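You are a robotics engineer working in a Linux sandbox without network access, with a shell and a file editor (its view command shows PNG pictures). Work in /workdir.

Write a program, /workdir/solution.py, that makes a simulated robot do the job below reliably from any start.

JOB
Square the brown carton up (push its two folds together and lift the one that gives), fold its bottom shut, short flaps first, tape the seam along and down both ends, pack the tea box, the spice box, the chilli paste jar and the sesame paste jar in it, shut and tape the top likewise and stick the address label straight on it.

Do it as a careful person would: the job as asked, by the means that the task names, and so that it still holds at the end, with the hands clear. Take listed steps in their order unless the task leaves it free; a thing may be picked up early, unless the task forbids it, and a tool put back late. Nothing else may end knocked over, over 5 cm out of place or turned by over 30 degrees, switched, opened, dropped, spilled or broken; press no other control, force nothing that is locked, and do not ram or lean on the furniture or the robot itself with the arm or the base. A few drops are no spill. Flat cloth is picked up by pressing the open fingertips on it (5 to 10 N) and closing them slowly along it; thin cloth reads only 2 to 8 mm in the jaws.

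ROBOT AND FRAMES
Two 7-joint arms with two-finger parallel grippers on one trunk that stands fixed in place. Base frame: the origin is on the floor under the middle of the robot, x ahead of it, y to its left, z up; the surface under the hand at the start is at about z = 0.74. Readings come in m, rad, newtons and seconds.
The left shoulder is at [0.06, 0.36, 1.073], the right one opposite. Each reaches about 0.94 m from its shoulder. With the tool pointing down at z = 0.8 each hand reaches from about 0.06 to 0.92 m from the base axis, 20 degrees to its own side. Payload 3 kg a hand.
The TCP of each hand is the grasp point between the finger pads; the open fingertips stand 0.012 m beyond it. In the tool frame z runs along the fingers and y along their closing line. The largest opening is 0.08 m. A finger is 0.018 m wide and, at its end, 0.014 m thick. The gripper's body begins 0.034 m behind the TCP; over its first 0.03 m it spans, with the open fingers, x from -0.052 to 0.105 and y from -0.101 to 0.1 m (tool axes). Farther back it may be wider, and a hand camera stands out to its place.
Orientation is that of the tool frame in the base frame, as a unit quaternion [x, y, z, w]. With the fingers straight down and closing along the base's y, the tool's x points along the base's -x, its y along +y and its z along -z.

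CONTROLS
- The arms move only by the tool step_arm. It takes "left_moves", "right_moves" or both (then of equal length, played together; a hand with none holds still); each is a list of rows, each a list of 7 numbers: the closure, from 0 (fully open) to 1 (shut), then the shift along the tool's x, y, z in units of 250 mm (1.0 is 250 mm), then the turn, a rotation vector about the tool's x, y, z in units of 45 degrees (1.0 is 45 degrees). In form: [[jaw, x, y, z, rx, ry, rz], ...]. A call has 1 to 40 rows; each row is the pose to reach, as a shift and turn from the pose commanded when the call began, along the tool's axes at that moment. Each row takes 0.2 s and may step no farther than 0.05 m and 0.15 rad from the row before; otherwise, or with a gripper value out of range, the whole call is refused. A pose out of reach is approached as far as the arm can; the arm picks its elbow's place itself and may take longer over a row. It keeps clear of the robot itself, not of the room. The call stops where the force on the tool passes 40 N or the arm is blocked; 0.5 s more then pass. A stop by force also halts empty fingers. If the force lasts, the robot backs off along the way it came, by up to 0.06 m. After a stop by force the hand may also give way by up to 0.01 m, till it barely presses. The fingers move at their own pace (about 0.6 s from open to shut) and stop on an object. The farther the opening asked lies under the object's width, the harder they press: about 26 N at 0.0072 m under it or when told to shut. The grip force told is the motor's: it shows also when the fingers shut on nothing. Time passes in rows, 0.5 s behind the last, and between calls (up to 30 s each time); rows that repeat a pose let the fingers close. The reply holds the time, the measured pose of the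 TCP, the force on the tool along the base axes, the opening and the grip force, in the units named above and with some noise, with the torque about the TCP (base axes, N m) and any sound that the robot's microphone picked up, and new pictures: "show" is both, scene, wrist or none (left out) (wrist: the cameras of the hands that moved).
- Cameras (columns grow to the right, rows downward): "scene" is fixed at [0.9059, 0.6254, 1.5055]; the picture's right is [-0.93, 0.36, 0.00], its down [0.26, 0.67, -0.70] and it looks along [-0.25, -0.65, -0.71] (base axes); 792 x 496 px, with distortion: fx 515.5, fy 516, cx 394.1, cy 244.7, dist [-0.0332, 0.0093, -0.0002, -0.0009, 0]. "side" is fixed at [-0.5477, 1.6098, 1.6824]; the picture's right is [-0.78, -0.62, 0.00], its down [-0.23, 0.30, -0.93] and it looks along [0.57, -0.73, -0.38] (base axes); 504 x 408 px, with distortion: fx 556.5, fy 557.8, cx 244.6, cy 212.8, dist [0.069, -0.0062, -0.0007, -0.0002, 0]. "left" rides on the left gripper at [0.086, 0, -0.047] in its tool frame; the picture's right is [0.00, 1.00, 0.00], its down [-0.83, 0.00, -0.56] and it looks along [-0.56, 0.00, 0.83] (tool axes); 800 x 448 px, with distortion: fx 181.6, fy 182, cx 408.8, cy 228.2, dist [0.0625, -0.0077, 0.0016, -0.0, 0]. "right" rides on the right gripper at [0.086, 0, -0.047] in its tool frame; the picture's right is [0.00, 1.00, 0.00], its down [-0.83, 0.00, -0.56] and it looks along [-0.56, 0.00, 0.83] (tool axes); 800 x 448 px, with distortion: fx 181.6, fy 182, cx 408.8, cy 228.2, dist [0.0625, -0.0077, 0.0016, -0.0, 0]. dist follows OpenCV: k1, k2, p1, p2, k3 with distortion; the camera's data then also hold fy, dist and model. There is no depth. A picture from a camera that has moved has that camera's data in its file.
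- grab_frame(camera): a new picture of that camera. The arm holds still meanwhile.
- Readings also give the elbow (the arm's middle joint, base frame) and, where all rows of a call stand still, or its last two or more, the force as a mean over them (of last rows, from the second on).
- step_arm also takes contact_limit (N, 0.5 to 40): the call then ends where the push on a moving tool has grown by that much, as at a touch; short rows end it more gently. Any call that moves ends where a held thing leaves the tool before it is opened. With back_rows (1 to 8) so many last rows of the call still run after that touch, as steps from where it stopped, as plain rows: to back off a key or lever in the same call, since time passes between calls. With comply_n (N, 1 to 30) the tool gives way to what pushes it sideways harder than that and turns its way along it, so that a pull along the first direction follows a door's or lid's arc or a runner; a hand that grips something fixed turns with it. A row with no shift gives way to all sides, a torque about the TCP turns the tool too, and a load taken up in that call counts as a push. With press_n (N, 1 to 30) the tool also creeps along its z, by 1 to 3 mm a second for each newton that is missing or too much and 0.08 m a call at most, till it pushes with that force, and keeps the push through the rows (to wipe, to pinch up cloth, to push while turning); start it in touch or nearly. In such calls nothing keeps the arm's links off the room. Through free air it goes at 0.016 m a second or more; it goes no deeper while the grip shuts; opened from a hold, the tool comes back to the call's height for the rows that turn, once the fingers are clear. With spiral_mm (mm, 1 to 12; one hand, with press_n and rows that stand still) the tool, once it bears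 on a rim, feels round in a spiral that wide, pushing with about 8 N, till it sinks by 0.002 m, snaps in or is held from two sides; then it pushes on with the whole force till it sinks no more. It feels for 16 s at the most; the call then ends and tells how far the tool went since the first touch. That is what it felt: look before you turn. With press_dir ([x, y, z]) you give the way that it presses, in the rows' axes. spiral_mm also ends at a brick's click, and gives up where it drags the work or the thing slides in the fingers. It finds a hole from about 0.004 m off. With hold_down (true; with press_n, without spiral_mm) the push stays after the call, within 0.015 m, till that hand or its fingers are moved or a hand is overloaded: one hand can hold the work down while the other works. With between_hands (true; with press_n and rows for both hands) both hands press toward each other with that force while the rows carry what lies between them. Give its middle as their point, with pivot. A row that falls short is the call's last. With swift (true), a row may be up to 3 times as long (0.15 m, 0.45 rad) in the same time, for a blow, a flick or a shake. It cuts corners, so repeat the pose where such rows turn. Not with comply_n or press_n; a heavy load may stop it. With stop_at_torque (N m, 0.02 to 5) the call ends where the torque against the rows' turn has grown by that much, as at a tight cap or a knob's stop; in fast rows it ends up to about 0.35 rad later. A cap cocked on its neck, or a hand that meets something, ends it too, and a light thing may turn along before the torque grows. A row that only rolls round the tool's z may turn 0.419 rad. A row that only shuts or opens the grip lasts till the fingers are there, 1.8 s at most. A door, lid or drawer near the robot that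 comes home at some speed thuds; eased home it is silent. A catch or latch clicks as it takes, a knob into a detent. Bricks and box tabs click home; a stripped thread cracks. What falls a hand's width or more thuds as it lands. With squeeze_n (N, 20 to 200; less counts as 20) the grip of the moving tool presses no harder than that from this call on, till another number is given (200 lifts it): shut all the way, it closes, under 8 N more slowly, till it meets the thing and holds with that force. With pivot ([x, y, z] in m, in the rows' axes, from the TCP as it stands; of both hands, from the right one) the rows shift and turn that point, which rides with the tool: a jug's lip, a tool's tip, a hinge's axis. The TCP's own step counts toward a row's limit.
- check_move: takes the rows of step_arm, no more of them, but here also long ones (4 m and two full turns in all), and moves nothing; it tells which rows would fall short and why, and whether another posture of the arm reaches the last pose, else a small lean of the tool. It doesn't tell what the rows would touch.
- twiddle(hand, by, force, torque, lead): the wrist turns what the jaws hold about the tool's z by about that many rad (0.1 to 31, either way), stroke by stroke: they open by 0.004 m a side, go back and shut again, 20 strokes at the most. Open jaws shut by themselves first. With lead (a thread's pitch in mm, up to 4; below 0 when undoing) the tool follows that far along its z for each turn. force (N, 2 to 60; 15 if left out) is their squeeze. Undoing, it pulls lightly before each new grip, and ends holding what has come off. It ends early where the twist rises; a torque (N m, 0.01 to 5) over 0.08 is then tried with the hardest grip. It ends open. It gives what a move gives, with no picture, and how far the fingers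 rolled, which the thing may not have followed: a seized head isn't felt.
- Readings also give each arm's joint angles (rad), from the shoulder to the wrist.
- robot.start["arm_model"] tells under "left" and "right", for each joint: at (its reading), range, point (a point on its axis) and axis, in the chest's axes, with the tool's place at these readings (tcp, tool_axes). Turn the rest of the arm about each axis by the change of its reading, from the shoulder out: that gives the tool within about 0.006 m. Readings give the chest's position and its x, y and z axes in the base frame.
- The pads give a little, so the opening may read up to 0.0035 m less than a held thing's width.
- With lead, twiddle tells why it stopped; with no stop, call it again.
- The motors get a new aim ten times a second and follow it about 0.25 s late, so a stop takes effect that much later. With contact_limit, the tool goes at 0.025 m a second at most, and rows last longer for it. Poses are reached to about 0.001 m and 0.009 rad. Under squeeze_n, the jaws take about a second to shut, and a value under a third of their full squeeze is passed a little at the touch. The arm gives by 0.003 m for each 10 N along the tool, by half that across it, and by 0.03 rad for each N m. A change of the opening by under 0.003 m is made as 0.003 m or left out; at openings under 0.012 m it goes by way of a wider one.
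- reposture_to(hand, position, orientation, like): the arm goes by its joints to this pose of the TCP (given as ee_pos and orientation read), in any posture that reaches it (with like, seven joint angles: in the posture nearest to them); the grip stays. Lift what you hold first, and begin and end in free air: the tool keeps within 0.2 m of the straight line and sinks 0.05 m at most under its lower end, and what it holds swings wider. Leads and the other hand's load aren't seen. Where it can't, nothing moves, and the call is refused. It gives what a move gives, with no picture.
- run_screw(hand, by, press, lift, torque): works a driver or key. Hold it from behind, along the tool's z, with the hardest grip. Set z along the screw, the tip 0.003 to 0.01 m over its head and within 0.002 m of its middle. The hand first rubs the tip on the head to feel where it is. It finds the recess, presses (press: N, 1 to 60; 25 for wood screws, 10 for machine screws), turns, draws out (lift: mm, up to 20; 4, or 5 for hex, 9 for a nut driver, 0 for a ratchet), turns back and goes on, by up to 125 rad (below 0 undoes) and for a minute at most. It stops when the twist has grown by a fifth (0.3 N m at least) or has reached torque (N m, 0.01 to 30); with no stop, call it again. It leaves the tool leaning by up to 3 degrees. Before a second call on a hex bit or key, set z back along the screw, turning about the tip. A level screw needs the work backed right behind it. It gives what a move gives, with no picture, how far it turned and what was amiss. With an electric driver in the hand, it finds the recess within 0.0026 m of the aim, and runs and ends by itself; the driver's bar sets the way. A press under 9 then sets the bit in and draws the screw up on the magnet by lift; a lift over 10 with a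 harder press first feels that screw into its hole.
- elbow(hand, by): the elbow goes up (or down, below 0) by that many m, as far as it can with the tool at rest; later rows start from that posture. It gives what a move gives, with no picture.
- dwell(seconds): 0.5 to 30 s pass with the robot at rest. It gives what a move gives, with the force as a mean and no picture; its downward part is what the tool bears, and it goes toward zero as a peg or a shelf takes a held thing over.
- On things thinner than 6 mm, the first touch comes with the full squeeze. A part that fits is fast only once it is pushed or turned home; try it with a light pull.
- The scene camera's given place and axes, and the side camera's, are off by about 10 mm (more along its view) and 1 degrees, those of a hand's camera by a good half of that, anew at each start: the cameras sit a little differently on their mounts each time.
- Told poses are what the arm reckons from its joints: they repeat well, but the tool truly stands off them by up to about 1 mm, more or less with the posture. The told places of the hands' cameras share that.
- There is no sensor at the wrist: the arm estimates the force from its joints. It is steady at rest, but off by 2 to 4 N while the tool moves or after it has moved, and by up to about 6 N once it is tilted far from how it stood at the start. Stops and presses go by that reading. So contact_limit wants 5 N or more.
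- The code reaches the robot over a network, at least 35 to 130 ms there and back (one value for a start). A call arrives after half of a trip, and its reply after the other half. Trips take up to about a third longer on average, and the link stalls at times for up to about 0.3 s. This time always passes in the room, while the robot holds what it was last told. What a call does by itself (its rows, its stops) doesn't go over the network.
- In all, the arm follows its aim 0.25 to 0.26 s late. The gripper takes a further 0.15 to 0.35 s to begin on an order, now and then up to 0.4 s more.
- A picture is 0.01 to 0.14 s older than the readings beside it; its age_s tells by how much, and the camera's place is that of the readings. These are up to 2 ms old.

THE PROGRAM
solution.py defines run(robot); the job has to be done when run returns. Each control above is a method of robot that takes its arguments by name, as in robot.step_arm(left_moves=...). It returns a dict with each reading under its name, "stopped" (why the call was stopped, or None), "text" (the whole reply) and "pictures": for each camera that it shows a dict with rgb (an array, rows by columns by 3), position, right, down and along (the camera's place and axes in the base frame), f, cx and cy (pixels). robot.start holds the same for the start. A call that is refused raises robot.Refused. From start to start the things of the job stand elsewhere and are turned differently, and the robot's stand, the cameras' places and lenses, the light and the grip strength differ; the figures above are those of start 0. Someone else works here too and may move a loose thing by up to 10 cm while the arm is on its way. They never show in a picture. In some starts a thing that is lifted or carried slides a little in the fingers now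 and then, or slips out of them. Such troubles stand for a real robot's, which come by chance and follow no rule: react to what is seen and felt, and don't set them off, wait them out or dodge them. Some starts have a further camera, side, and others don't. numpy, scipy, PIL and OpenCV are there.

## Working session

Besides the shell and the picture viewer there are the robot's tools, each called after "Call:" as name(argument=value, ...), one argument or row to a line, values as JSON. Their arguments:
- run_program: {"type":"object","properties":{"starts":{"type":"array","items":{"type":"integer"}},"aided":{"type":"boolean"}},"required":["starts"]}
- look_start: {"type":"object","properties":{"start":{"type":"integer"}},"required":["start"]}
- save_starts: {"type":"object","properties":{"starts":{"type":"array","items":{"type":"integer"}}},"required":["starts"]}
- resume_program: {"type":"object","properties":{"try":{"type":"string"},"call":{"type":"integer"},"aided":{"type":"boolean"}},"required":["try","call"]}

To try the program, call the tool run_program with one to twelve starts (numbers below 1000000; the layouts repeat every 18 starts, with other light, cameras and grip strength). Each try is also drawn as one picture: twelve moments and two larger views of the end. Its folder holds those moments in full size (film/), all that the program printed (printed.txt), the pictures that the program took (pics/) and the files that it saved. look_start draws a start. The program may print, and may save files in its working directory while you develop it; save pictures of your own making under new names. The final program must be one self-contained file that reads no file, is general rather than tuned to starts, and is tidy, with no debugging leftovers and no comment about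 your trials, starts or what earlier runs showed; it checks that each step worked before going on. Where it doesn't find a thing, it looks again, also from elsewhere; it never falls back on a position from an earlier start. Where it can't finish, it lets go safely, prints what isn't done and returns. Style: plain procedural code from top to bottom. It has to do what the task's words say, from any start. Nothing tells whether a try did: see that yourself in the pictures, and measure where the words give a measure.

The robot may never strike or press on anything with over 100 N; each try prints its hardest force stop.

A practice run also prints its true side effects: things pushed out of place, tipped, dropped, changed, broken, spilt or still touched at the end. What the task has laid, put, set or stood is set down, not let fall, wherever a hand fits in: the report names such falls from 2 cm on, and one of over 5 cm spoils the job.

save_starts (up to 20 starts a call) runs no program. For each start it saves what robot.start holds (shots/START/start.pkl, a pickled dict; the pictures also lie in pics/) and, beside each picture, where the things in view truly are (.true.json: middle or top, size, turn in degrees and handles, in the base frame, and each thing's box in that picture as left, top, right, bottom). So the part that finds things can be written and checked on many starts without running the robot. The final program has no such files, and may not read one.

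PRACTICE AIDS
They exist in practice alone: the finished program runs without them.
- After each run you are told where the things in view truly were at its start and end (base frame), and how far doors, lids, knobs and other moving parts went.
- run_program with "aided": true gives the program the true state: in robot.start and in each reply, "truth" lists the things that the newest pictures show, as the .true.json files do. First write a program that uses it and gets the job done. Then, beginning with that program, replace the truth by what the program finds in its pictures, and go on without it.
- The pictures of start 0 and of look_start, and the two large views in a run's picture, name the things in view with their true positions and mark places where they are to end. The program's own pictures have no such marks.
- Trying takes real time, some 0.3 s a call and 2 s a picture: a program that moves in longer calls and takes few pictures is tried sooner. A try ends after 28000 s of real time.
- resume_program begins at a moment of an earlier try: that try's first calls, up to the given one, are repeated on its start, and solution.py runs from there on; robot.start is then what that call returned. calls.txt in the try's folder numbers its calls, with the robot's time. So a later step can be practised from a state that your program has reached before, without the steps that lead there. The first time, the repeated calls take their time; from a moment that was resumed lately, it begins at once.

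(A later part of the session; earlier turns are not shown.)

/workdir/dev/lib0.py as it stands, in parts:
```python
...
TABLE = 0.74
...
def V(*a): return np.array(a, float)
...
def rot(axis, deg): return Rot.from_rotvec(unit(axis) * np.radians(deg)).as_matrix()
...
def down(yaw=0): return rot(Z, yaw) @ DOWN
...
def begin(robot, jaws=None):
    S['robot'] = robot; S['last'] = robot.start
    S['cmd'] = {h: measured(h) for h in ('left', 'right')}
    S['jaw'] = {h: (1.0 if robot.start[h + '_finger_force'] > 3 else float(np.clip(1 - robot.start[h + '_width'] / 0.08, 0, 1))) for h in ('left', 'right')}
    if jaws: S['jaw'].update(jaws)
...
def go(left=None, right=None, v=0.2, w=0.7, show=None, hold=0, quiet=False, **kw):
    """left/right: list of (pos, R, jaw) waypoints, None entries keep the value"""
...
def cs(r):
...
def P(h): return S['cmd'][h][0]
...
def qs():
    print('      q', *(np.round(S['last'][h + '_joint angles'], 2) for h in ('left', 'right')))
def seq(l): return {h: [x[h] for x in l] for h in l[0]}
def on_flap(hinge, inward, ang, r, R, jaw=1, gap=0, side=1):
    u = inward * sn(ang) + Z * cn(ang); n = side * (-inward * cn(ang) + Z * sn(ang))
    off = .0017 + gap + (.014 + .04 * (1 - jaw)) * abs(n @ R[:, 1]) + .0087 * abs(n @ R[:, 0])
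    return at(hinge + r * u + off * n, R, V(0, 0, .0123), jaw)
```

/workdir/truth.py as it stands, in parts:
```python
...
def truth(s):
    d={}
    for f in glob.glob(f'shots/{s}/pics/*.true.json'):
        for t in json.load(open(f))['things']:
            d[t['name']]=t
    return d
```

View /workdir/pics/a.jpg

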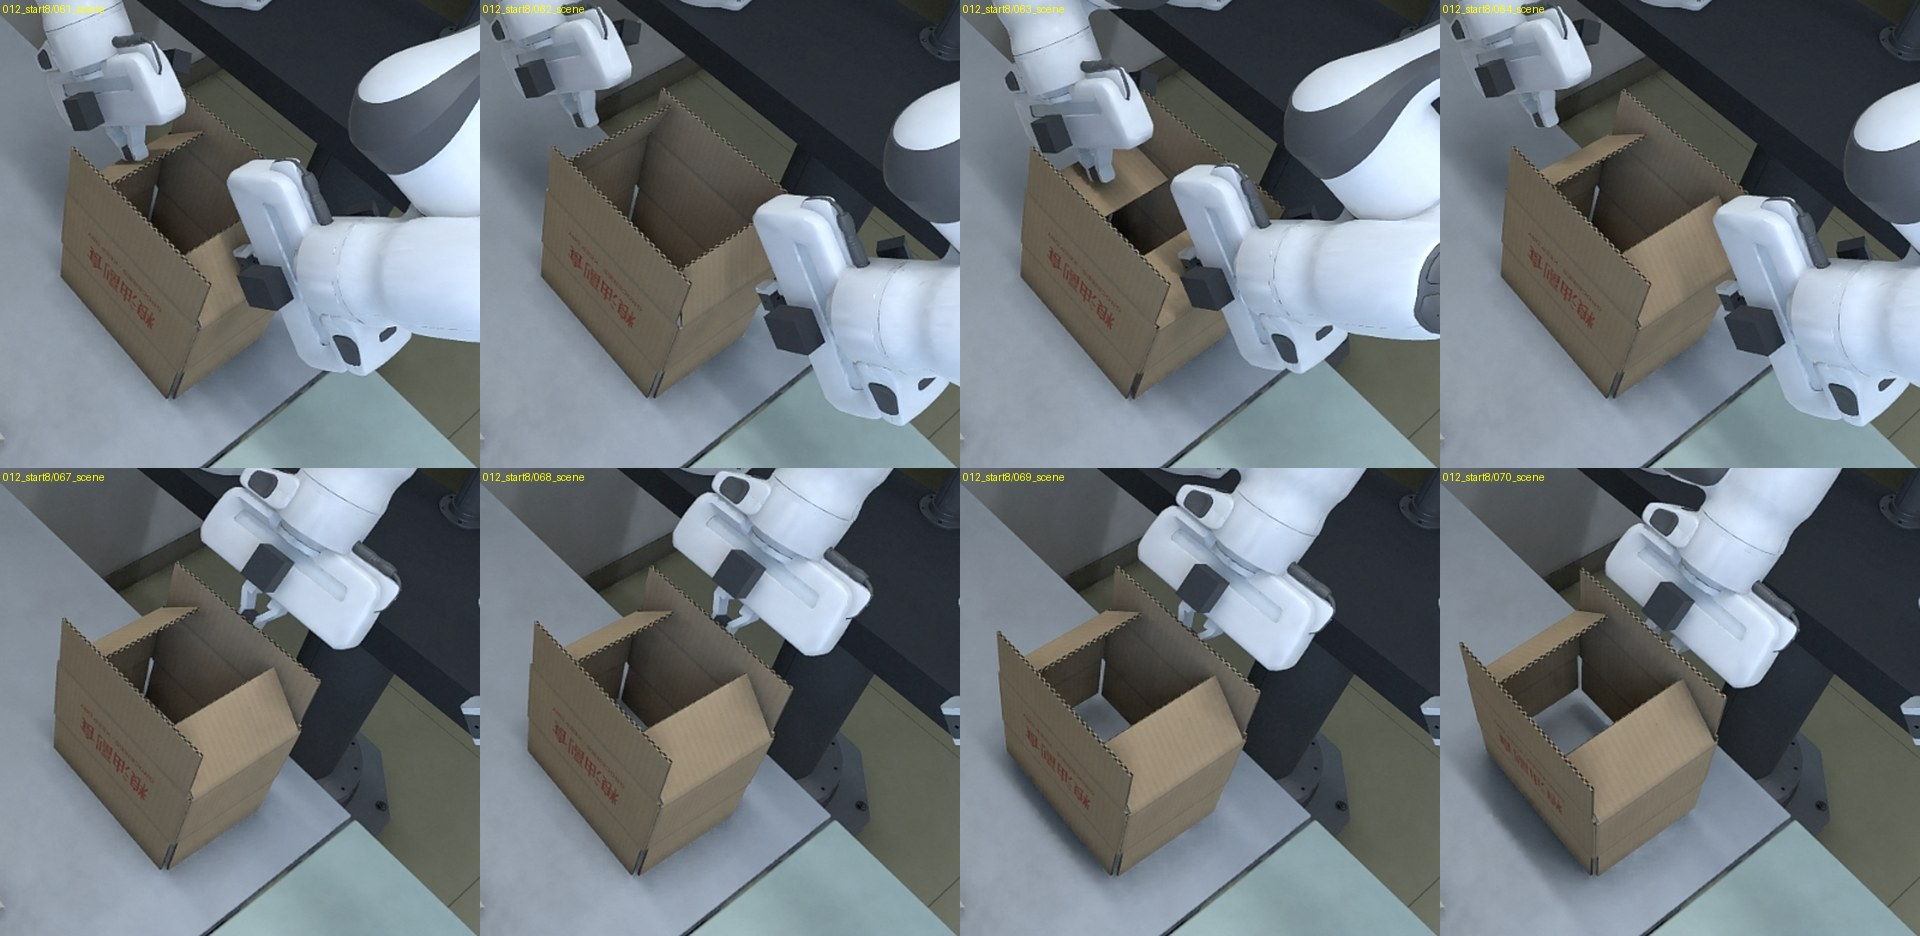

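```bash
cd /workdir && ls && ls dev runs && cat dev/lib0.py && cat dev/tail.py && cat mk.sh out.sh
```

```text
__pycache__
cam.py
dev
mk.sh
mont.py
out.sh
pics
runs
shots
solution.py
start0
truth.py
dev:
e1.py
e2.py
e3.py
lib0.py
tail.py

runs:
002_start3
003_start3
004_start13
005_start5
006_start5
007_start8
008_start8
009_start8
010_start8
011_start8
012_start8
import numpy as np, cv2, pickle
from scipy.spatial.transform import Rotation as Rot, Slerp
np.set_printoptions(precision=4, suppress=True, linewidth=200)
TABLE = 0.74
S = {}
def V(*a): return np.array(a, float)
def unit(v):
    v = np.asarray(v, float); return v / np.linalg.norm(v)
def rot(axis, deg): return Rot.from_rotvec(unit(axis) * np.radians(deg)).as_matrix()
X, Y, Z = np.eye(3)
DOWN = np.diag([-1., 1., -1.])
def down(yaw=0): return rot(Z, yaw) @ DOWN
def frame(z, x):
    z = unit(z); x = unit(x - z * (x @ z)); return np.column_stack([x, np.cross(z, x), z])
def measured(h):
    r = S['last']
    return V(*r[h + '_ee_pos']), Rot.from_quat(r[h + '_orientation']).as_matrix()
def begin(robot, jaws=None):
    S['robot'] = robot; S['last'] = robot.start
    S['cmd'] = {h: measured(h) for h in ('left', 'right')}
    S['jaw'] = {h: (1.0 if robot.start[h + '_finger_force'] > 3 else float(np.clip(1 - robot.start[h + '_width'] / 0.08, 0, 1))) for h in ('left', 'right')}
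    if jaws: S['jaw'].update(jaws)
def force(h): return V(*S['last'][h + '_wrist_force'])
def go(left=None, right=None, v=0.2, w=0.7, show=None, hold=0, quiet=False, **kw):
    """left/right: list of (pos, R, jaw) waypoints, None entries keep the value"""
    paths = {h: p for h, p in (('left', left), ('right', right)) if p is not None}
    for h in paths:
        if isinstance(paths[h], tuple): paths[h] = [paths[h]]
    n = max(len(p) for p in paths.values())
    cur = {h: (*S['cmd'][h], S['jaw'][h]) for h in paths}
    rows = {h: [] for h in paths}
    for i in range(n):
        nxt = {}
        k = 1
        for h, p in paths.items():
            t = tuple(p[min(i, len(p) - 1)]) + (None,) * 3
            nxt[h] = tuple(cur[h][j] if t[j] is None else t[j] for j in range(3))
            d = np.linalg.norm(nxt[h][0] - cur[h][0]); a = Rot.from_matrix(cur[h][1].T @ nxt[h][1]).magnitude()
            k = max(k, int(np.ceil(d / min(0.049, v * 0.2) - 1e-6)), int(np.ceil(a / min(0.145, w * 0.2) - 1e-6)))
        for h in paths:
            rv = Rot.from_matrix(cur[h][1].T @ nxt[h][1]).as_rotvec()
            for j in range(1, k + 1):
                rows[h].append((cur[h][0] + (nxt[h][0] - cur[h][0]) * j / k, cur[h][1] @ Rot.from_rotvec(rv * j / k).as_matrix(), nxt[h][2]))
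        cur = nxt
    for h in rows: rows[h] += [rows[h][-1]] * hold
    total = len(next(iter(rows.values())))
    i = 0
    while i < total:
        m = min(40, total - i)
        for h in rows:
            for j in range(m):
                if Rot.from_matrix(S['cmd'][h][1].T @ rows[h][i + j][1]).magnitude() > 2.2: m = j; break
        args = {}
        for h in rows:
            p0, R0 = S['cmd'][h]
            args[h + '_moves'] = [[float(j), *map(float, R0.T @ (p - p0) / 0.25), *map(float, Rot.from_matrix(R0.T @ R).as_rotvec() / (np.pi / 4))] for p, R, j in rows[h][i:i + m]]
        i += m
        if show and i >= total: args['show'] = show
        r = S['robot'].step_arm(**args, **kw)
        S['last'] = r; S['n'] = S.get('n', 0) + 1
        for h in rows:
            S['cmd'][h] = rows[h][i - 1][:2]; S['jaw'][h] = rows[h][i - 1][2]
        if not quiet:
            print(f"[{S['n']}]", *(f"{h[0]}: {np.round(measured(h)[0]*1000).astype(int)} e{np.round((measured(h)[0]-S['cmd'][h][0])*1000).astype(int)} a{np.degrees(Rot.from_matrix(measured(h)[1].T@S['cmd'][h][1]).magnitude()):.0f} F{np.round(force(h)).astype(int)} w{r[h+'_width']*1000:.0f}" for h in rows), (r['stopped'] or '')[:70], r.get('sound', ''))
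        extra = [l for l in r['text'].split('\n') if not l.startswith(('t:', 'left_', 'right_', 'chest', 'left joints', 'right joints', 'stops so')) and l != r['stopped']]
        if extra: print('      !!', extra)
        if 'out of reach' in r['text']: r['stopped'] = 'out of reach'
        if r['stopped'] or 'press_n' in kw or 'comply_n' in kw:
            for h in rows: S['cmd'][h] = measured(h)
        if r['stopped']: break
    return r
def tr(r, *keys):
    T = r.get('truth')
    if isinstance(T, dict): T = T.get('things', T)
    for t in T or []:
        if not keys or any(k in t['name'] for k in keys):
            if 'now' in t: print('   ', t['name'][13:], t['now'], end=';')
            else: print('   ', {k: v for k, v in t.items() if k not in ('box',)})
    print()
def thing(name, r=None):
    T = (r or S['last']).get('truth')
    return next((t for t in T if t['name'] == name), None)
def cs(r):
    out = []
    for t in r['truth']:
        n = t['name']
        if n == 'brown carton': out.insert(0, f"C{t['centre']} y{t['yaw']} t{t['tilt']}")
        elif n.endswith('inside'): out.insert(1, f"I{t['top']}")
        elif 'now' in t: out.append(''.join(w[0] for w in n.split()[2:]) + f"={t['now']:.0f}")
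    print('     ', *out[:2], *sorted(out[2:], key=lambda s: s[1:]))
    return r
def P(h): return S['cmd'][h][0]
def O(h): return S['cmd'][h][1]
def shift(h, a, yaw, b, yaw2, z):
    a = V(*a, z); b = V(*b, z + 0.001); up = V(0, 0, 0.12)
    go(**{h: [(a + up, down(yaw), 0), (a,)]}, quiet=True)
    go(**{h: (None, None, 1)}, squeeze_n=20, hold=4, quiet=True)
    go(**{h: [(a + up,), (b + up, down(yaw2)), (b + up * .1,), (b + up * .03,), (b,)]}, quiet=True)
    go(**{h: [(None, None, 0)] * 4 + [(b + up,)]}, quiet=True)
def sn(a): return np.sin(np.radians(a))
def cn(a): return np.cos(np.radians(a))
def at(point, R, local, jaw=None): return (point - R @ local, R, jaw)
def qs():
    print('      q', *(np.round(S['last'][h + '_joint angles'], 2) for h in ('left', 'right')))
def seq(l): return {h: [x[h] for x in l] for h in l[0]}
def on_flap(hinge, inward, ang, r, R, jaw=1, gap=0, side=1):
    u = inward * sn(ang) + Z * cn(ang); n = side * (-inward * cn(ang) + Z * sn(ang))
    off = .0017 + gap + (.014 + .04 * (1 - jaw)) * abs(n @ R[:, 1]) + .0087 * abs(n @ R[:, 0])
    return at(hinge + r * u + off * n, R, V(0, 0, .0123), jaw)

_run = run
def run(robot):
    import traceback, io, contextlib
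    buf = io.StringIO()
    with contextlib.redirect_stdout(buf):
        try: _run(robot)
        except Exception: print(traceback.format_exc())
    open('log.txt', 'w').write(buf.getvalue())
#!/bin/bash
cd /workdir; cat "$@" > solution.py; python3 -m py_compile solution.py
#!/bin/bash
d=$(ls -d /workdir/runs/* | sort -V | tail -1); echo $d $(date +%T) calls: $(wc -l < $d/calls.txt); cat $(find $d -name log.txt) $d/printed.txt | grep -v '^ *\.\?$' | sed 's/  */ /g' | cut -c1-${2:-260} | tail -${1:-60}
```

```bash
cd /workdir && for f in dev/e*.py; do echo "#### $f"; cat $f; done | head -400; cat mont.py cam.py truth.py
```

```text
#### dev/e1.py
def run(robot):
    begin(robot)
    print([a for a in dir(robot) if not a.startswith('_')])
    r = go(right=(V(0.68,-0.53,0.90), down(0), 0), left=(V(0.45,0.45,1.1),down(0),0), show='both')
    print(r['text']); print(r.keys())
    r = go(right=(V(0.76,-0.53,0.86), down(0), 0), show='wrist')
    r = go(right=(V(0.66,-0.58,0.84), down(-90), 0), show='wrist')
    r = go(right=(V(0.60,-0.53,0.86), down(0), 0), show='wrist')
    r = go(right=(V(0.68,-0.52,0.85), down(90), 0), show='wrist')
    r = go(right=(V(0.72,-0.41,0.86), down(0), 0), show='wrist')
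    r = go(right=(V(0.72,-0.2,1.0), rot(Y,-35)@down(0), 0), show='both')
    tr(r)
#### dev/e2.py
def run(robot):
    begin(robot)
    c = V(0.598, 0.082, TABLE); F = rot(Z, 5)
    W = lambda x, y, z: c + F @ V(x, y, z)
    K = V(-.0087, 0, .0123)
    L = lambda y, z, t: at(W(0, y, z), F @ rot(X, -t) @ down(-90), K, 0)
    R = lambda y, z, t=22: at(W(0, y, z), F @ rot(X, t) @ down(90), K, 0)
    d = .007
    go(left=L(.105-d,.003,8), right=R(-.255+d,.009), v=.02)
    rad = lambda a: .15 - np.interp(a, [0, 12, 40, 90, 120], [.007, .007, .005, .004, .002])
    arc = lambda a: R(-.105 - rad(a) * cn(a), .0035 + rad(a) * sn(a), np.interp(a, [0, 40, 90, 136], [22, 28, 25, 10]))
    lft = lambda a: L(np.interp(a, [0, 12, 40, 83, 90, 105, 120, 136], [.098, .098, .102, .107, .116, .137, .165, .25]), np.interp(a, [0, 30, 80, 90], [.003, .003, .011, .012]), np.interp(a, [0, 30, 80], [8, 8, 30]))
    last = 2
    for a in (30, 62, 82, 94, 110, 122, 138):
        cs(go(left=[lft(b) for b in range(last + 4, a + 1, 4)], right=[arc(b) for b in range(last + 4, a + 1, 4)], v=.1, show='scene', hold=2)); last = a
    cs(go(left=[(None,)], right=[R(-.105 - .16 * cn(a), .0035 + .16 * sn(a), 10) for a in range(130, 60, -10)] + [(W(0,-.25,.3),)], v=.1, show='scene'))
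    cs(go(left=[(P('left') + V(0,0,.25),)], show='scene'))
#### dev/e3.py
def run(robot):
    begin(robot)
    c = V(.6, .08, TABLE + .126)
    def sh(a, r=.04, gap=0):
        return dict(left=on_flap(c + V(0,.1065,.047), -Y, a, r, rot(X,-42) @ down(0), gap=gap), right=on_flap(c + V(0,-.1065,.047), Y, a, r, rot(X,42) @ down(0), gap=gap))
    go(**sh(0, .1, .04))
    for A in (45, 100):
        cs(go(**seq([sh(0, gap=.02)] + [sh(a) for a in np.linspace(0, A, 10)]), v=.08, show='scene')); qs()
        cs(go(**seq([sh(a, gap=.01) for a in np.linspace(A, -10, 5)]), v=.1, show='scene'))
    lg = lambda a, gap=0: on_flap(c + V(-.0765,0,.051), X, a, .055, rot(Y,-30) @ down(0), gap=gap)
    go(left=(P('left') + V(0,.1,.2),), right=[(P('right') + V(0,-.05,.15),)])
    go(right=[(lg(0,.02)[0] + V(0,0,.12), lg(0)[1]), lg(0,.02)])
    for A in (10, 20, 40, 60):
        cs(go(right=lg(A), v=.03, show='scene'))
import sys
from PIL import Image, ImageDraw
# usage: mont.py out cols scale [crop=l,t,r,b] files...
out,cols,sc=sys.argv[1],int(sys.argv[2]),float(sys.argv[3])
import os
if os.path.exists('/workdir/pics/'+out): os.remove('/workdir/pics/'+out)
crop=None; ims=[]; gam=1
import numpy as np
for a in sys.argv[4:]:
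    if a.startswith('crop='):
        crop=None if a=='crop=' else tuple(map(int,a[5:].split(','))); continue
    if a.startswith('gam='): gam=float(a[4:]); continue
    im=Image.open(a).convert('RGB')
    if gam!=1: im=Image.fromarray((255*(np.array(im)/255.)**gam).astype('uint8'))
    if crop: im=im.crop(crop)
    im=im.resize((int(im.width*sc),int(im.height*sc)),Image.LANCZOS)
    ImageDraw.Draw(im).text((3,3),'/'.join(x for x in a.split('/')[-3:] if x not in('pics','film')).replace('.png',''),fill='yellow')
    ims.append(im)
w=max(i.width for i in ims);h=max(i.height for i in ims)
W=Image.new('RGB',(w*cols,h*((len(ims)+cols-1)//cols)))
for k,i in enumerate(ims): W.paste(i,(w*(k%cols),h*(k//cols)))
W.save('/workdir/pics/'+out,quality=88); print(W.size)
import json, numpy as np, cv2
from PIL import Image
def load(path):
    path=path.replace('.png','')
    c=json.load(open(path+'.json'))
    for k in ('position','right','down','along','dist'): c[k]=np.array(c[k],float)
    c['rgb']=np.array(Image.open(path+'.png').convert('RGB'))
    return c
def project(c,P):
    d=np.asarray(P,float)-c['position']
    z=d@c['along']; z=np.where(z>1e-3,z,np.nan)
    x=d@c['right']/z; y=d@c['down']/z
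    k1,k2,p1,p2,k3=c['dist']; r2=x*x+y*y
    r2=np.where(r2<6.5,r2,np.nan)
    g=1+k1*r2+k2*r2**2+k3*r2**3
    return np.stack([c['f']*(x*g+2*p1*x*y+p2*(r2+2*x*x))+c['cx'],c['fy']*(y*g+p1*(r2+2*y*y)+2*p2*x*y)+c['cy']],-1)
def ray(c,uv):
    K=np.array([[c['f'],0,c['cx']],[0,c['fy'],c['cy']],[0,0,1]])
    n=cv2.undistortPointsIter(np.asarray(uv,float).reshape(-1,1,2),K,c['dist'],None,None,(3,50,1e-9)).reshape(-1,2)
    d=n[:,:1]*c['right']+n[:,1:]*c['down']+c['along']
    return (d/np.linalg.norm(d,axis=1,keepdims=True)).reshape(np.shape(uv)[:-1]+(3,))
def onz(c,uv,z):
    d=ray(c,uv); return c['position']+d*((z-c['position'][2])/d[...,2:])
def tri(cs,uvs):
    A=np.zeros((3,3));b=np.zeros(3)
    for c,uv in zip(cs,uvs):
        d=ray(c,uv);M=np.eye(3)-np.outer(d,d);A+=M;b+=M@c['position']
    return np.linalg.solve(A,b)
def ortho(c,o,ex,ey,xr,yr,res,grid=0.01,gam=0.7):
    xs=np.arange(xr[0],xr[1],res);ys=np.arange(yr[1],yr[0],-res)
    P=np.asarray(o)+xs[None,:,None]*np.asarray(ex)+ys[:,None,None]*np.asarray(ey)
    uv=np.nan_to_num(project(c,P),nan=-9).astype('float32')
    im=cv2.remap(c['rgb'],uv[...,0],uv[...,1],cv2.INTER_CUBIC)
    im=(255*(im/255.)**gam).astype('uint8')
    if grid:
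        ov=im.copy()
        for g in np.arange(np.ceil(xr[0]/grid),xr[1]/grid):
            u=int(round((g*grid-xr[0])/res)); cv2.line(ov,(u,0),(u,len(ys)),(0,255,255) if g%5 else (255,255,0),1)
        for g in np.arange(np.ceil(yr[0]/grid),yr[1]/grid):
            u=int(round((yr[1]-g*grid)/res)); cv2.line(ov,(0,u),(len(xs),u),(0,255,255) if g%5 else (255,255,0),1)
        im=cv2.addWeighted(im,0.72,ov,0.28,0)
        for g in np.arange(np.ceil(xr[0]/grid),xr[1]/grid):
            if g%5==0: cv2.putText(im,'%d'%round(g*grid*1000),(int((g*grid-xr[0])/res)+2,12),0,0.4,(255,255,0),1)
        for g in np.arange(np.ceil(yr[0]/grid),yr[1]/grid):
            if g%5==0: cv2.putText(im,'%d'%round(g*grid*1000),(2,int((yr[1]-g*grid)/res)-2),0,0.4,(255,255,0),1)
    return im
def save(name,ims,cols):
    h=max(i.shape[0] for i in ims);w=max(i.shape[1] for i in ims)
    W=np.zeros((h*((len(ims)+cols-1)//cols),w*cols,3),'uint8')
    for k,i in enumerate(ims): W[h*(k//cols):h*(k//cols)+i.shape[0],w*(k%cols):w*(k%cols)+i.shape[1]]=i
    Image.fromarray(W).save('/workdir/pics/'+name,quality=90)
import json,glob,pickle
def truth(s):
    d={}
    for f in glob.glob(f'shots/{s}/pics/*.true.json'):
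        for t in json.load(open(f))['things']:
            d[t['name']]=t
    return d
```

View /workdir/start0/pics/000_scene.png

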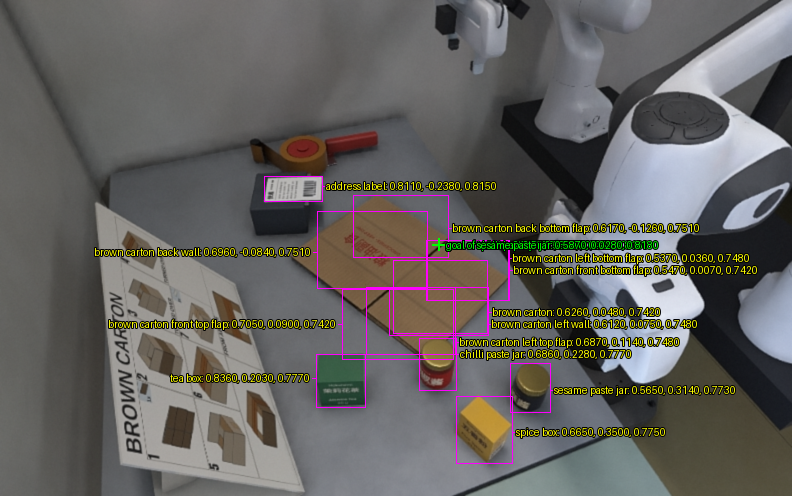

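```bash
cd /workdir && ls pics runs/012_start8 runs/012_start8/* | head -120; python3 -c "
from truth import *
for k,v in truth(8).items(): print({a:b for a,b in v.items() if a!='box'})
"; tail -8 runs/011_start8/calls.txt | cut -c1-200
```

```text
runs/012_start8/calls.txt
runs/012_start8/film.png
runs/012_start8/log.txt
runs/012_start8/printed.txt
runs/012_start8/solution.py

pics:
a.jpg
a.png
b.png
m0.jpg
m1.jpg

runs/012_start8:
calls.txt
film
film.png
log.txt
pics
printed.txt
solution.py

runs/012_start8/film:
00_89s.png
01_95s.png
02_103s.png
03_108s.png
04_115s.png
05_116s.png
06_121s.png
07_128s.png
08_129s.png
09_130s.png
10_132s.png
11_132s.png

runs/012_start8/pics:
059_left.json
059_left.png
059_right.json
059_right.png
059_scene.json
059_scene.png
061_scene.json
061_scene.png
062_scene.json
062_scene.png
063_scene.json
063_scene.png
064_scene.json
064_scene.png
067_scene.json
067_scene.png
068_scene.json
068_scene.png
069_scene.json
069_scene.png
070_scene.json
070_scene.png
{'name': 'brown carton', 'centre': [0.624, -0.103, 0.742], 'size': [0.21, 0.101, 0.004], 'yaw': -83.0, 'tilt': 0, 'foot_top_z': [0.74, 0.743]}
{'name': 'tea box', 'centre': [0.631, 0.087, 0.777], 'size': [0.07, 0.048, 0.075], 'yaw': 116.0, 'tilt': 0, 'foot_top_z': [0.74, 0.815]}
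{'name': 'brown carton inside', 'top': [0.579, -0.108, 0.818], 'size': [0.198, 0.138], 'yaw': -83.0}
{'name': 'spice box', 'centre': [0.519, 0.193, 0.775], 'size': [0.062, 0.04, 0.07], 'yaw': 60.0, 'tilt': 0, 'foot_top_z': [0.74, 0.81]}
{'name': 'chilli paste jar', 'centre': [0.805, 0.118, 0.777], 'size': [0.054, 0.054, 0.074], 'yaw': 128.0, 'tilt': 0, 'foot_top_z': [0.74, 0.814]}
{'name': 'sesame paste jar', 'centre': [0.616, 0.181, 0.773], 'size': [0.052, 0.052, 0.066], 'yaw': 35.0, 'tilt': 0, 'foot_top_z': [0.74, 0.806]}
{'name': 'address label', 'centre': [0.892, -0.435, 0.815], 'size': [0.076, 0.114, 0.0], 'yaw': -74.0, 'tilt': 0, 'foot_top_z': [0.814, 0.816]}
{'name': 'brown carton back bottom flap', 'centre': [0.553, -0.262, 0.751], 'handles': [[0.527, -0.299, 0.751]], 'moves': 'turns', 'axis': [0.12, -0.99, 0.0], 'pivot': [0.591, -0.258, 0.751], 'now': 0.0, 'shut_open': [90.0, 0.0]}
{'name': 'brown carton back wall', 'centre': [0.641, -0.252, 0.751], 'moves': 'turns', 'axis': [-0.99, -0.12, 0.0], 'pivot': [0.653, -0.356, 0.749], 'now': 178.0, 'shut_open': [90.0, 0.0]}
{'name': 'brown carton front bottom flap', 'centre': [0.535, -0.113, 0.742], 'handles': [[0.502, -0.083, 0.742]], 'moves': 'turns', 'axis': [-0.12, 0.99, 0.0], 'pivot': [0.573, -0.109, 0.742], 'now': 0.0, 'shut_open': [90.0, 0.0]}
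{'name': 'brown carton back top flap', 'centre': [0.729, -0.241, 0.751], 'handles': [[0.759, -0.238, 0.751]], 'moves': 'turns', 'axis': [-0.12, 0.99, 0.0], 'pivot': [0.691, -0.246, 0.751], 'now': 0.0, 'shut_open': [90.0, 0.0]}
{'name': 'brown carton left bottom flap', 'centre': [0.536, -0.083, 0.748], 'handles': [[0.509, -0.11, 0.749]], 'moves': 'turns', 'axis': [0.12, -0.99, 0.03], 'pivot': [0.574, -0.078, 0.748], 'now': 0.0, 'shut_open': [90.0, 0.0]}
{'name': 'brown carton left wall', 'centre': [0.62, -0.073, 0.748], 'moves': 'turns', 'axis': [-0.99, -0.12, 0.0], 'pivot': [0.629, -0.147, 0.749], 'now': 2.0, 'shut_open': [90.0, 0.0]}
{'name': 'red tape gun', 'centre': [0.678, -0.526, 0.769], 'size': [0.307, 0.125, 0.058], 'yaw': -5.0, 'tilt': 0, 'foot_top_z': [0.74, 0.798], 'handles': [[0.583, -0.534, 0.769]]}
{'name': 'brown carton front top flap', 'centre': [0.712, -0.093, 0.742], 'handles': [[0.742, -0.089, 0.742]], 'moves': 'turns', 'axis': [0.12, -0.99, 0.0], 'pivot': [0.674, -0.097, 0.742], 'now': 0.0, 'shut_open': [90.0, 0.0]}
{'name': 'brown carton left top flap', 'centre': [0.705, -0.063, 0.748], 'handles': [[0.734, -0.06, 0.748]], 'moves': 'turns', 'axis': [-0.12, 0.99, -0.03], 'pivot': [0.667, -0.068, 0.748], 'now': 0.0, 'shut_open': [90.0, 0.0]}
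30 88.9 s step_arm
31 90.9 s step_arm
32 94.5 s step_arm
33 96.7 s step_arm
34 98.6 s step_arm
35 103.4 s step_arm
36 105.0 s step_arm
37 107.8 s step_arm
```

```bash
cd /workdir && cat runs/012_start8/log.txt | cut -c1-220 | head -50; python3 mont.py a.jpg 2 1.6 crop=200,50,650,400 runs/012_start8/pics/059_scene.png runs/012_start8/pics/064_scene.png; cat runs/011_start8/solution.py | sed -n '/^def run/,/^_run/p'
```

```text
[1] l: [ 600  248 1022] e[0 1 0] a0 F[2 0 0] w0 r: [ 600  -86 1022] e[0 0 0] a0 F[ 0  2 -3] w0  
[2] l: [601 170 953] e[1 2 1] a0 F[2 7 0] w0 r: [600 -10 952] e[ 0 -2  0] a0 F[-1 -7 -4] w0  
      C[0.523, 0.078, 0.866] y-89.0 t90 I[0.6, 0.079, 0.911] bbf=0 fbf=1 lbf=42 rbf=44 ltf=0 ftf=0 rtf=1 btf=1 rw=89 lw=89 bw=91
      q [-0.62  0.32  0.84  2.2   0.77  0.73 -0.4 ] [ 0.14  0.37  0.36  2.03  0.96  0.64 -0.3 ]
[3] l: [600 225 957] e[0 0 0] a0 F[ 1 -1  0] w0 r: [599 -64 958] e[-1  1  1] a0 F[-3  1 -2] w0  
      C[0.522, 0.078, 0.866] y-89.0 t90 I[0.599, 0.079, 0.911] bbf=0 fbf=1 lbf=18 rbf=19 ltf=0 ftf=0 rtf=1 btf=1 rw=89 lw=89 bw=91
[4] l: [601 156 930] e[1 2 2] a0 F[2 6 8] w0 r: [600   6 931] e[ 1 -1  3] a0 F[-2 -3  2] w0  
      C[0.524, 0.08, 0.866] y-89.0 t90 I[0.601, 0.08, 0.911] bbf=0 fbf=1 rbf=94 lbf=96 ltf=0 ftf=0 rtf=1 btf=1 lw=88 rw=88 bw=92
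      q [-0.55  0.38  0.81  2.19  0.76  0.66 -0.41] [ 0.16  0.43  0.38  2.    0.97  0.59 -0.31]
[5] l: [600 225 957] e[0 0 0] a0 F[ 0 -2  1] w0 r: [599 -65 958] e[-1  0  1] a0 F[ 0 -1 -4] w0  
      C[0.523, 0.08, 0.866] y-89.0 t90 I[0.6, 0.081, 0.911] bbf=0 fbf=1 rbf=46 lbf=47 ltf=0 rtf=1 btf=1 ftf=1 rw=88 lw=88 bw=92
[6] l: [ 600  326 1158] e[0 1 1] a0 F[ 1 -1  0] w0 r: [ 599 -114 1108] e[-1  0  0] a0 F[ 0 -1 -1] w0  
[7] r: [487  81 983] e[-1  1  1] a0 F[ 1  0 -2] w0  
[8] r: [518  80 983] e[-1  0  0] a0 F[ 0  0 -3] w0  
      C[0.533, 0.081, 0.866] y-89.0 t90 I[0.61, 0.082, 0.911] bbf=0 fbf=1 rbf=46 lbf=47 ltf=0 ftf=1 rtf=1 btf=1 lw=87 rw=87 bw=93
[9] r: [529  80 981] e[0 0 0] a0 F[ 1 -1 -1] w0  
      C[0.544, 0.082, 0.867] y-90.0 t90 I[0.621, 0.083, 0.911] bbf=0 fbf=1 rbf=46 lbf=47 ltf=0 ftf=1 rtf=1 btf=1 lw=87 rw=87 bw=93
[10] r: [548  80 973] e[-1  0  0] a0 F[-1  0 -1] w0  
      C[0.556, 0.082, 0.879] y-90.0 t95 I[0.636, 0.083, 0.917] bbf=0 fbf=1 rbf=46 lbf=47 ltf=0 ftf=1 rtf=1 btf=1 lw=87 rw=87 bw=93
[11] r: [564  80 957] e[0 0 0] a0 F[1 0 0] w0  
      C[0.569, 0.083, 0.891] y-90.0 t100 I[0.652, 0.083, 0.922] bbf=0 fbf=1 rbf=46 lbf=47 ltf=0 ftf=1 rtf=1 btf=1 lw=87 rw=87 bw=93
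(1440, 560)
def run(robot):
    begin(robot)
    c = V(0.588, 0.101, TABLE + .078); F = rot(Z, 3)
    def hands(c, M, gap):
        return dict(left=(c + M @ V(0, gap, .03), M @ rot(X, -90) @ down(0), .45), right=(c + M @ V(0, -gap, .03), M @ rot(X, 90) @ down(0), .45))
    def seq(l): return {h: [x[h] for x in l] for h in ('left', 'right')}
    go(**hands(c + V(0,0,.15), F, .16)); qs()
    cs(go(**hands(c, F, .16), v=.1, show='both')); qs()
    cs(go(**hands(c, F, .1085 + .0123 - .003), v=.04, show='scene'))
    c2 = V(.6, .08, TABLE + .127)
    cs(go(**seq([hands(c + V(0,0,.085), F, .118), hands(c2 + V(0,0,.035), rot(Y, 90), .118)]), v=.1, w=.5, show='scene')); qs()
    cs(go(**hands(c2, rot(Y, 90), .118), v=.04, show='scene'))
    cs(go(**seq([hands(c2, rot(Y, 90), .17), hands(c2 + V(0,0,.15), rot(Y, 90), .17)]), v=.1, show='both'))

_run = run
def run(robot):
    import traceback, io, contextlib
    buf = io.StringIO()
    with contextlib.redirect_stdout(buf):
        try: _run(robot)
        except Exception: print(traceback.format_exc())
    open('log.txt', 'w').write(buf.getvalue())
```

View /workdir/pics/a.jpg

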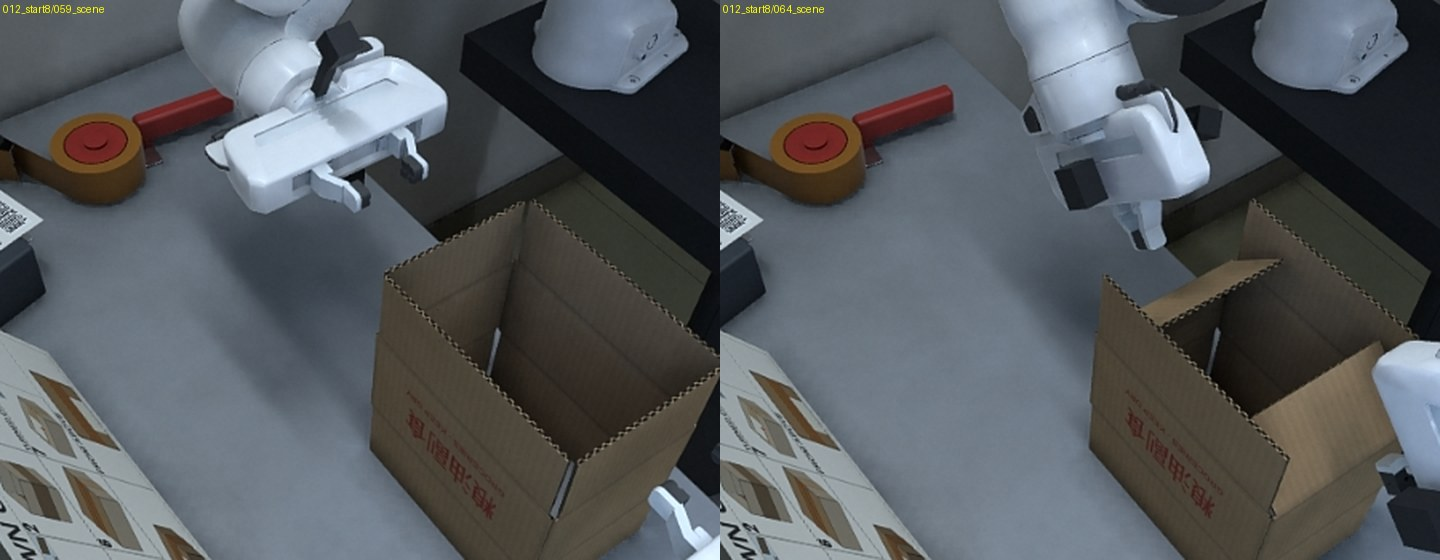

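```bash
cd /workdir && cat > dev/e4.py <<'EOF'
def run(robot):
    begin(robot)
    c = V(.6, .08, TABLE + .126)
    def sh(a, r=.04, gap=0, t=42):
        return dict(left=on_flap(c + V(0,.1065,.047), -Y, a, r, rot(X,-t) @ down(0), gap=gap), right=on_flap(c + V(0,-.1065,.047), Y, a, r, rot(X,t) @ down(0), gap=gap))
    for A, T in ((95, 0), (95, 15)):
        cs(go(**seq([sh(a) for a in np.linspace(30, A, 7)]), v=.08, show='scene', hold=3))
        if T:
            r = robot.dwell(seconds=T); print(r['left_wrist_force'], r['right_wrist_force'])
        cs(go(**seq([sh(a, gap=.01) for a in np.linspace(A, 30, 4)]), v=.1, show='scene'))
    # jam test
    go(left=(P('left') + V(0,.05,.12),), right=(P('right') + V(0,-.05,.12),))
    def lg(a, r=.05, gap=0, t=35):
        return dict(left=on_flap(c + V(.0765,0,.051), -X, a, r, rot(Y,t+10) @ down(-90), gap=gap), right=on_flap(c + V(-.0765,0,.051), X, a, r, rot(Y,-t) @ down(0), gap=gap))
    w = lg(0, gap=.02)
    go(left=(w['left'][0] + V(0,.1,.1), w['left'][1]), right=(w['right'][0] + V(0,-.1,.1), w['right'][1])); qs()
    go(**lg(0, .12, .02)); 
    go(**w); qs()
    for A in (10, 20, 30, 45, 60):
        r = cs(go(**lg(A), v=.03, show='scene', hold=3))
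        if r['stopped']: break
    cs(go(**w, show='scene'))
EOF
./mk.sh dev/lib0.py dev/e4.py dev/tail.py
```

```text
(no output)
```

Call:
resume_program(
  try="012_start8",
  call=42,
  aided=true,
)

```text
start 8: the program ran to its end; ended at 153 s after 11 calls; force stops 0; side effects: none; picture: runs/013_start8/film.png
truly, at the start (base frame, m): brown carton middle [0.624, -0.103, 0.742], turned -83.0 degrees; tea box middle [0.631, 0.087, 0.777], turned 116.0 degrees; brown carton inside top [0.579, -0.108, 0.818], turned -83.0 degrees; spice box middle [0.519, 0.193, 0.775], turned 60.0 degrees; chilli paste jar middle [0.805, 0.118, 0.777], turned 128.0 degrees; sesame paste jar middle [0.616, 0.181, 0.773], turned 35.0 degrees; address label middle [0.892, -0.435, 0.815], turned -74.0 degrees; brown carton back bottom flap middle [0.553, -0.262, 0.751], turned to 0.0 degrees (shut 90.0, open 0.0); brown carton back wall middle [0.641, -0.252, 0.751], turned to 178.0 degrees (shut 90.0, open 0.0); brown carton front bottom flap middle [0.535, -0.113, 0.742], turned to 0.0 degrees (shut 90.0, open 0.0); brown carton back top flap middle [0.729, -0.241, 0.751], turned to 0.0 degrees (shut 90.0, open 0.0); brown carton left bottom flap middle [0.536, -0.083, 0.748], turned to 0.0 degrees (shut 90.0, open 0.0); brown carton left wall middle [0.62, -0.073, 0.748], turned to 2.0 degrees (shut 90.0, open 0.0); red tape gun middle [0.678, -0.526, 0.769], turned -5.0 degrees; brown carton front top flap middle [0.712, -0.093, 0.742], turned to 0.0 degrees (shut 90.0, open 0.0); brown carton left top flap middle [0.705, -0.063, 0.748], turned to 0.0 degrees (shut 90.0, open 0.0)
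truly, at the end (base frame, m): brown carton middle [0.523, 0.081, 0.866], turned -90.0 degrees; tea box middle [0.602, 0.552, 0.777], turned 179.0 degrees; brown carton inside top [0.6, 0.082, 0.911], turned -90.0 degrees; chilli paste jar middle [0.802, 0.598, 0.777], turned 133.0 degrees; sesame paste jar middle [0.7, 0.549, 0.773], turned 35.0 degrees; address label middle [0.892, -0.435, 0.815], turned -74.0 degrees; brown carton front bottom flap middle [0.523, 0.081, 0.955], turned to 0.6 degrees (shut 90.0, open 0.0); brown carton right bottom flap middle [0.601, 0.003, 0.937], turned to 52.3 degrees (shut 90.0, open 0.0); brown carton back bottom flap middle [0.677, 0.077, 0.955], turned to 0.0 degrees (shut 90.0, open 0.0); brown carton left bottom flap middle [0.598, 0.156, 0.937], turned to 52.4 degrees (shut 90.0, open 0.0); brown carton right wall middle [0.601, -0.028, 0.866], turned to 87.9 degrees (shut 90.0, open 0.0); brown carton left wall middle [0.599, 0.186, 0.866], turned to 87.9 degrees (shut 90.0, open 0.0); brown carton back wall middle [0.677, 0.077, 0.866], turned to 92.1 degrees (shut 90.0, open 0.0); brown carton front top flap middle [0.523, 0.081, 0.778], turned to 0.8 degrees (shut 90.0, open 0.0); brown carton right top flap middle [0.6, -0.027, 0.782], turned to 0.6 degrees (shut 90.0, open 0.0); brown carton left top flap middle [0.599, 0.186, 0.782], turned to 0.0 degrees (shut 90.0, open 0.0)
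truly, parts that move: brown carton back bottom flap turns from 90 (shut) to 0 (open) degrees: 0 at the start, 0 to 0 on the way, 0 at the end; brown carton back wall turns from 90 (shut) to 0 (open) degrees: 178 at the start, 90.8 to 178 on the way, 92.1 at the end; brown carton front bottom flap turns from 90 (shut) to 0 (open) degrees: 0 at the start, 0 to 0.6 on the way, 0.6 at the end; brown carton back top flap turns from 90 (shut) to 0 (open) degrees: 0 at the start, 0 to 1.1 on the way, 0.9 at the end; brown carton left bottom flap turns from 90 (shut) to 0 (open) degrees: 0 at the start, 0 to 95.7 on the way, 52.4 at the end; brown carton left wall turns from 90 (shut) to 0 (open) degrees: 2 at the start, 2 to 89.2 on the way, 87.9 at the end; brown carton front top flap turns from 90 (shut) to 0 (open) degrees: 0 at the start, 0 to 0.8 on the way, 0.8 at the end; brown carton left top flap turns from 90 (shut) to 0 (open) degrees: 0 at the start, 0 to 0 on the way, 0 at the end
```

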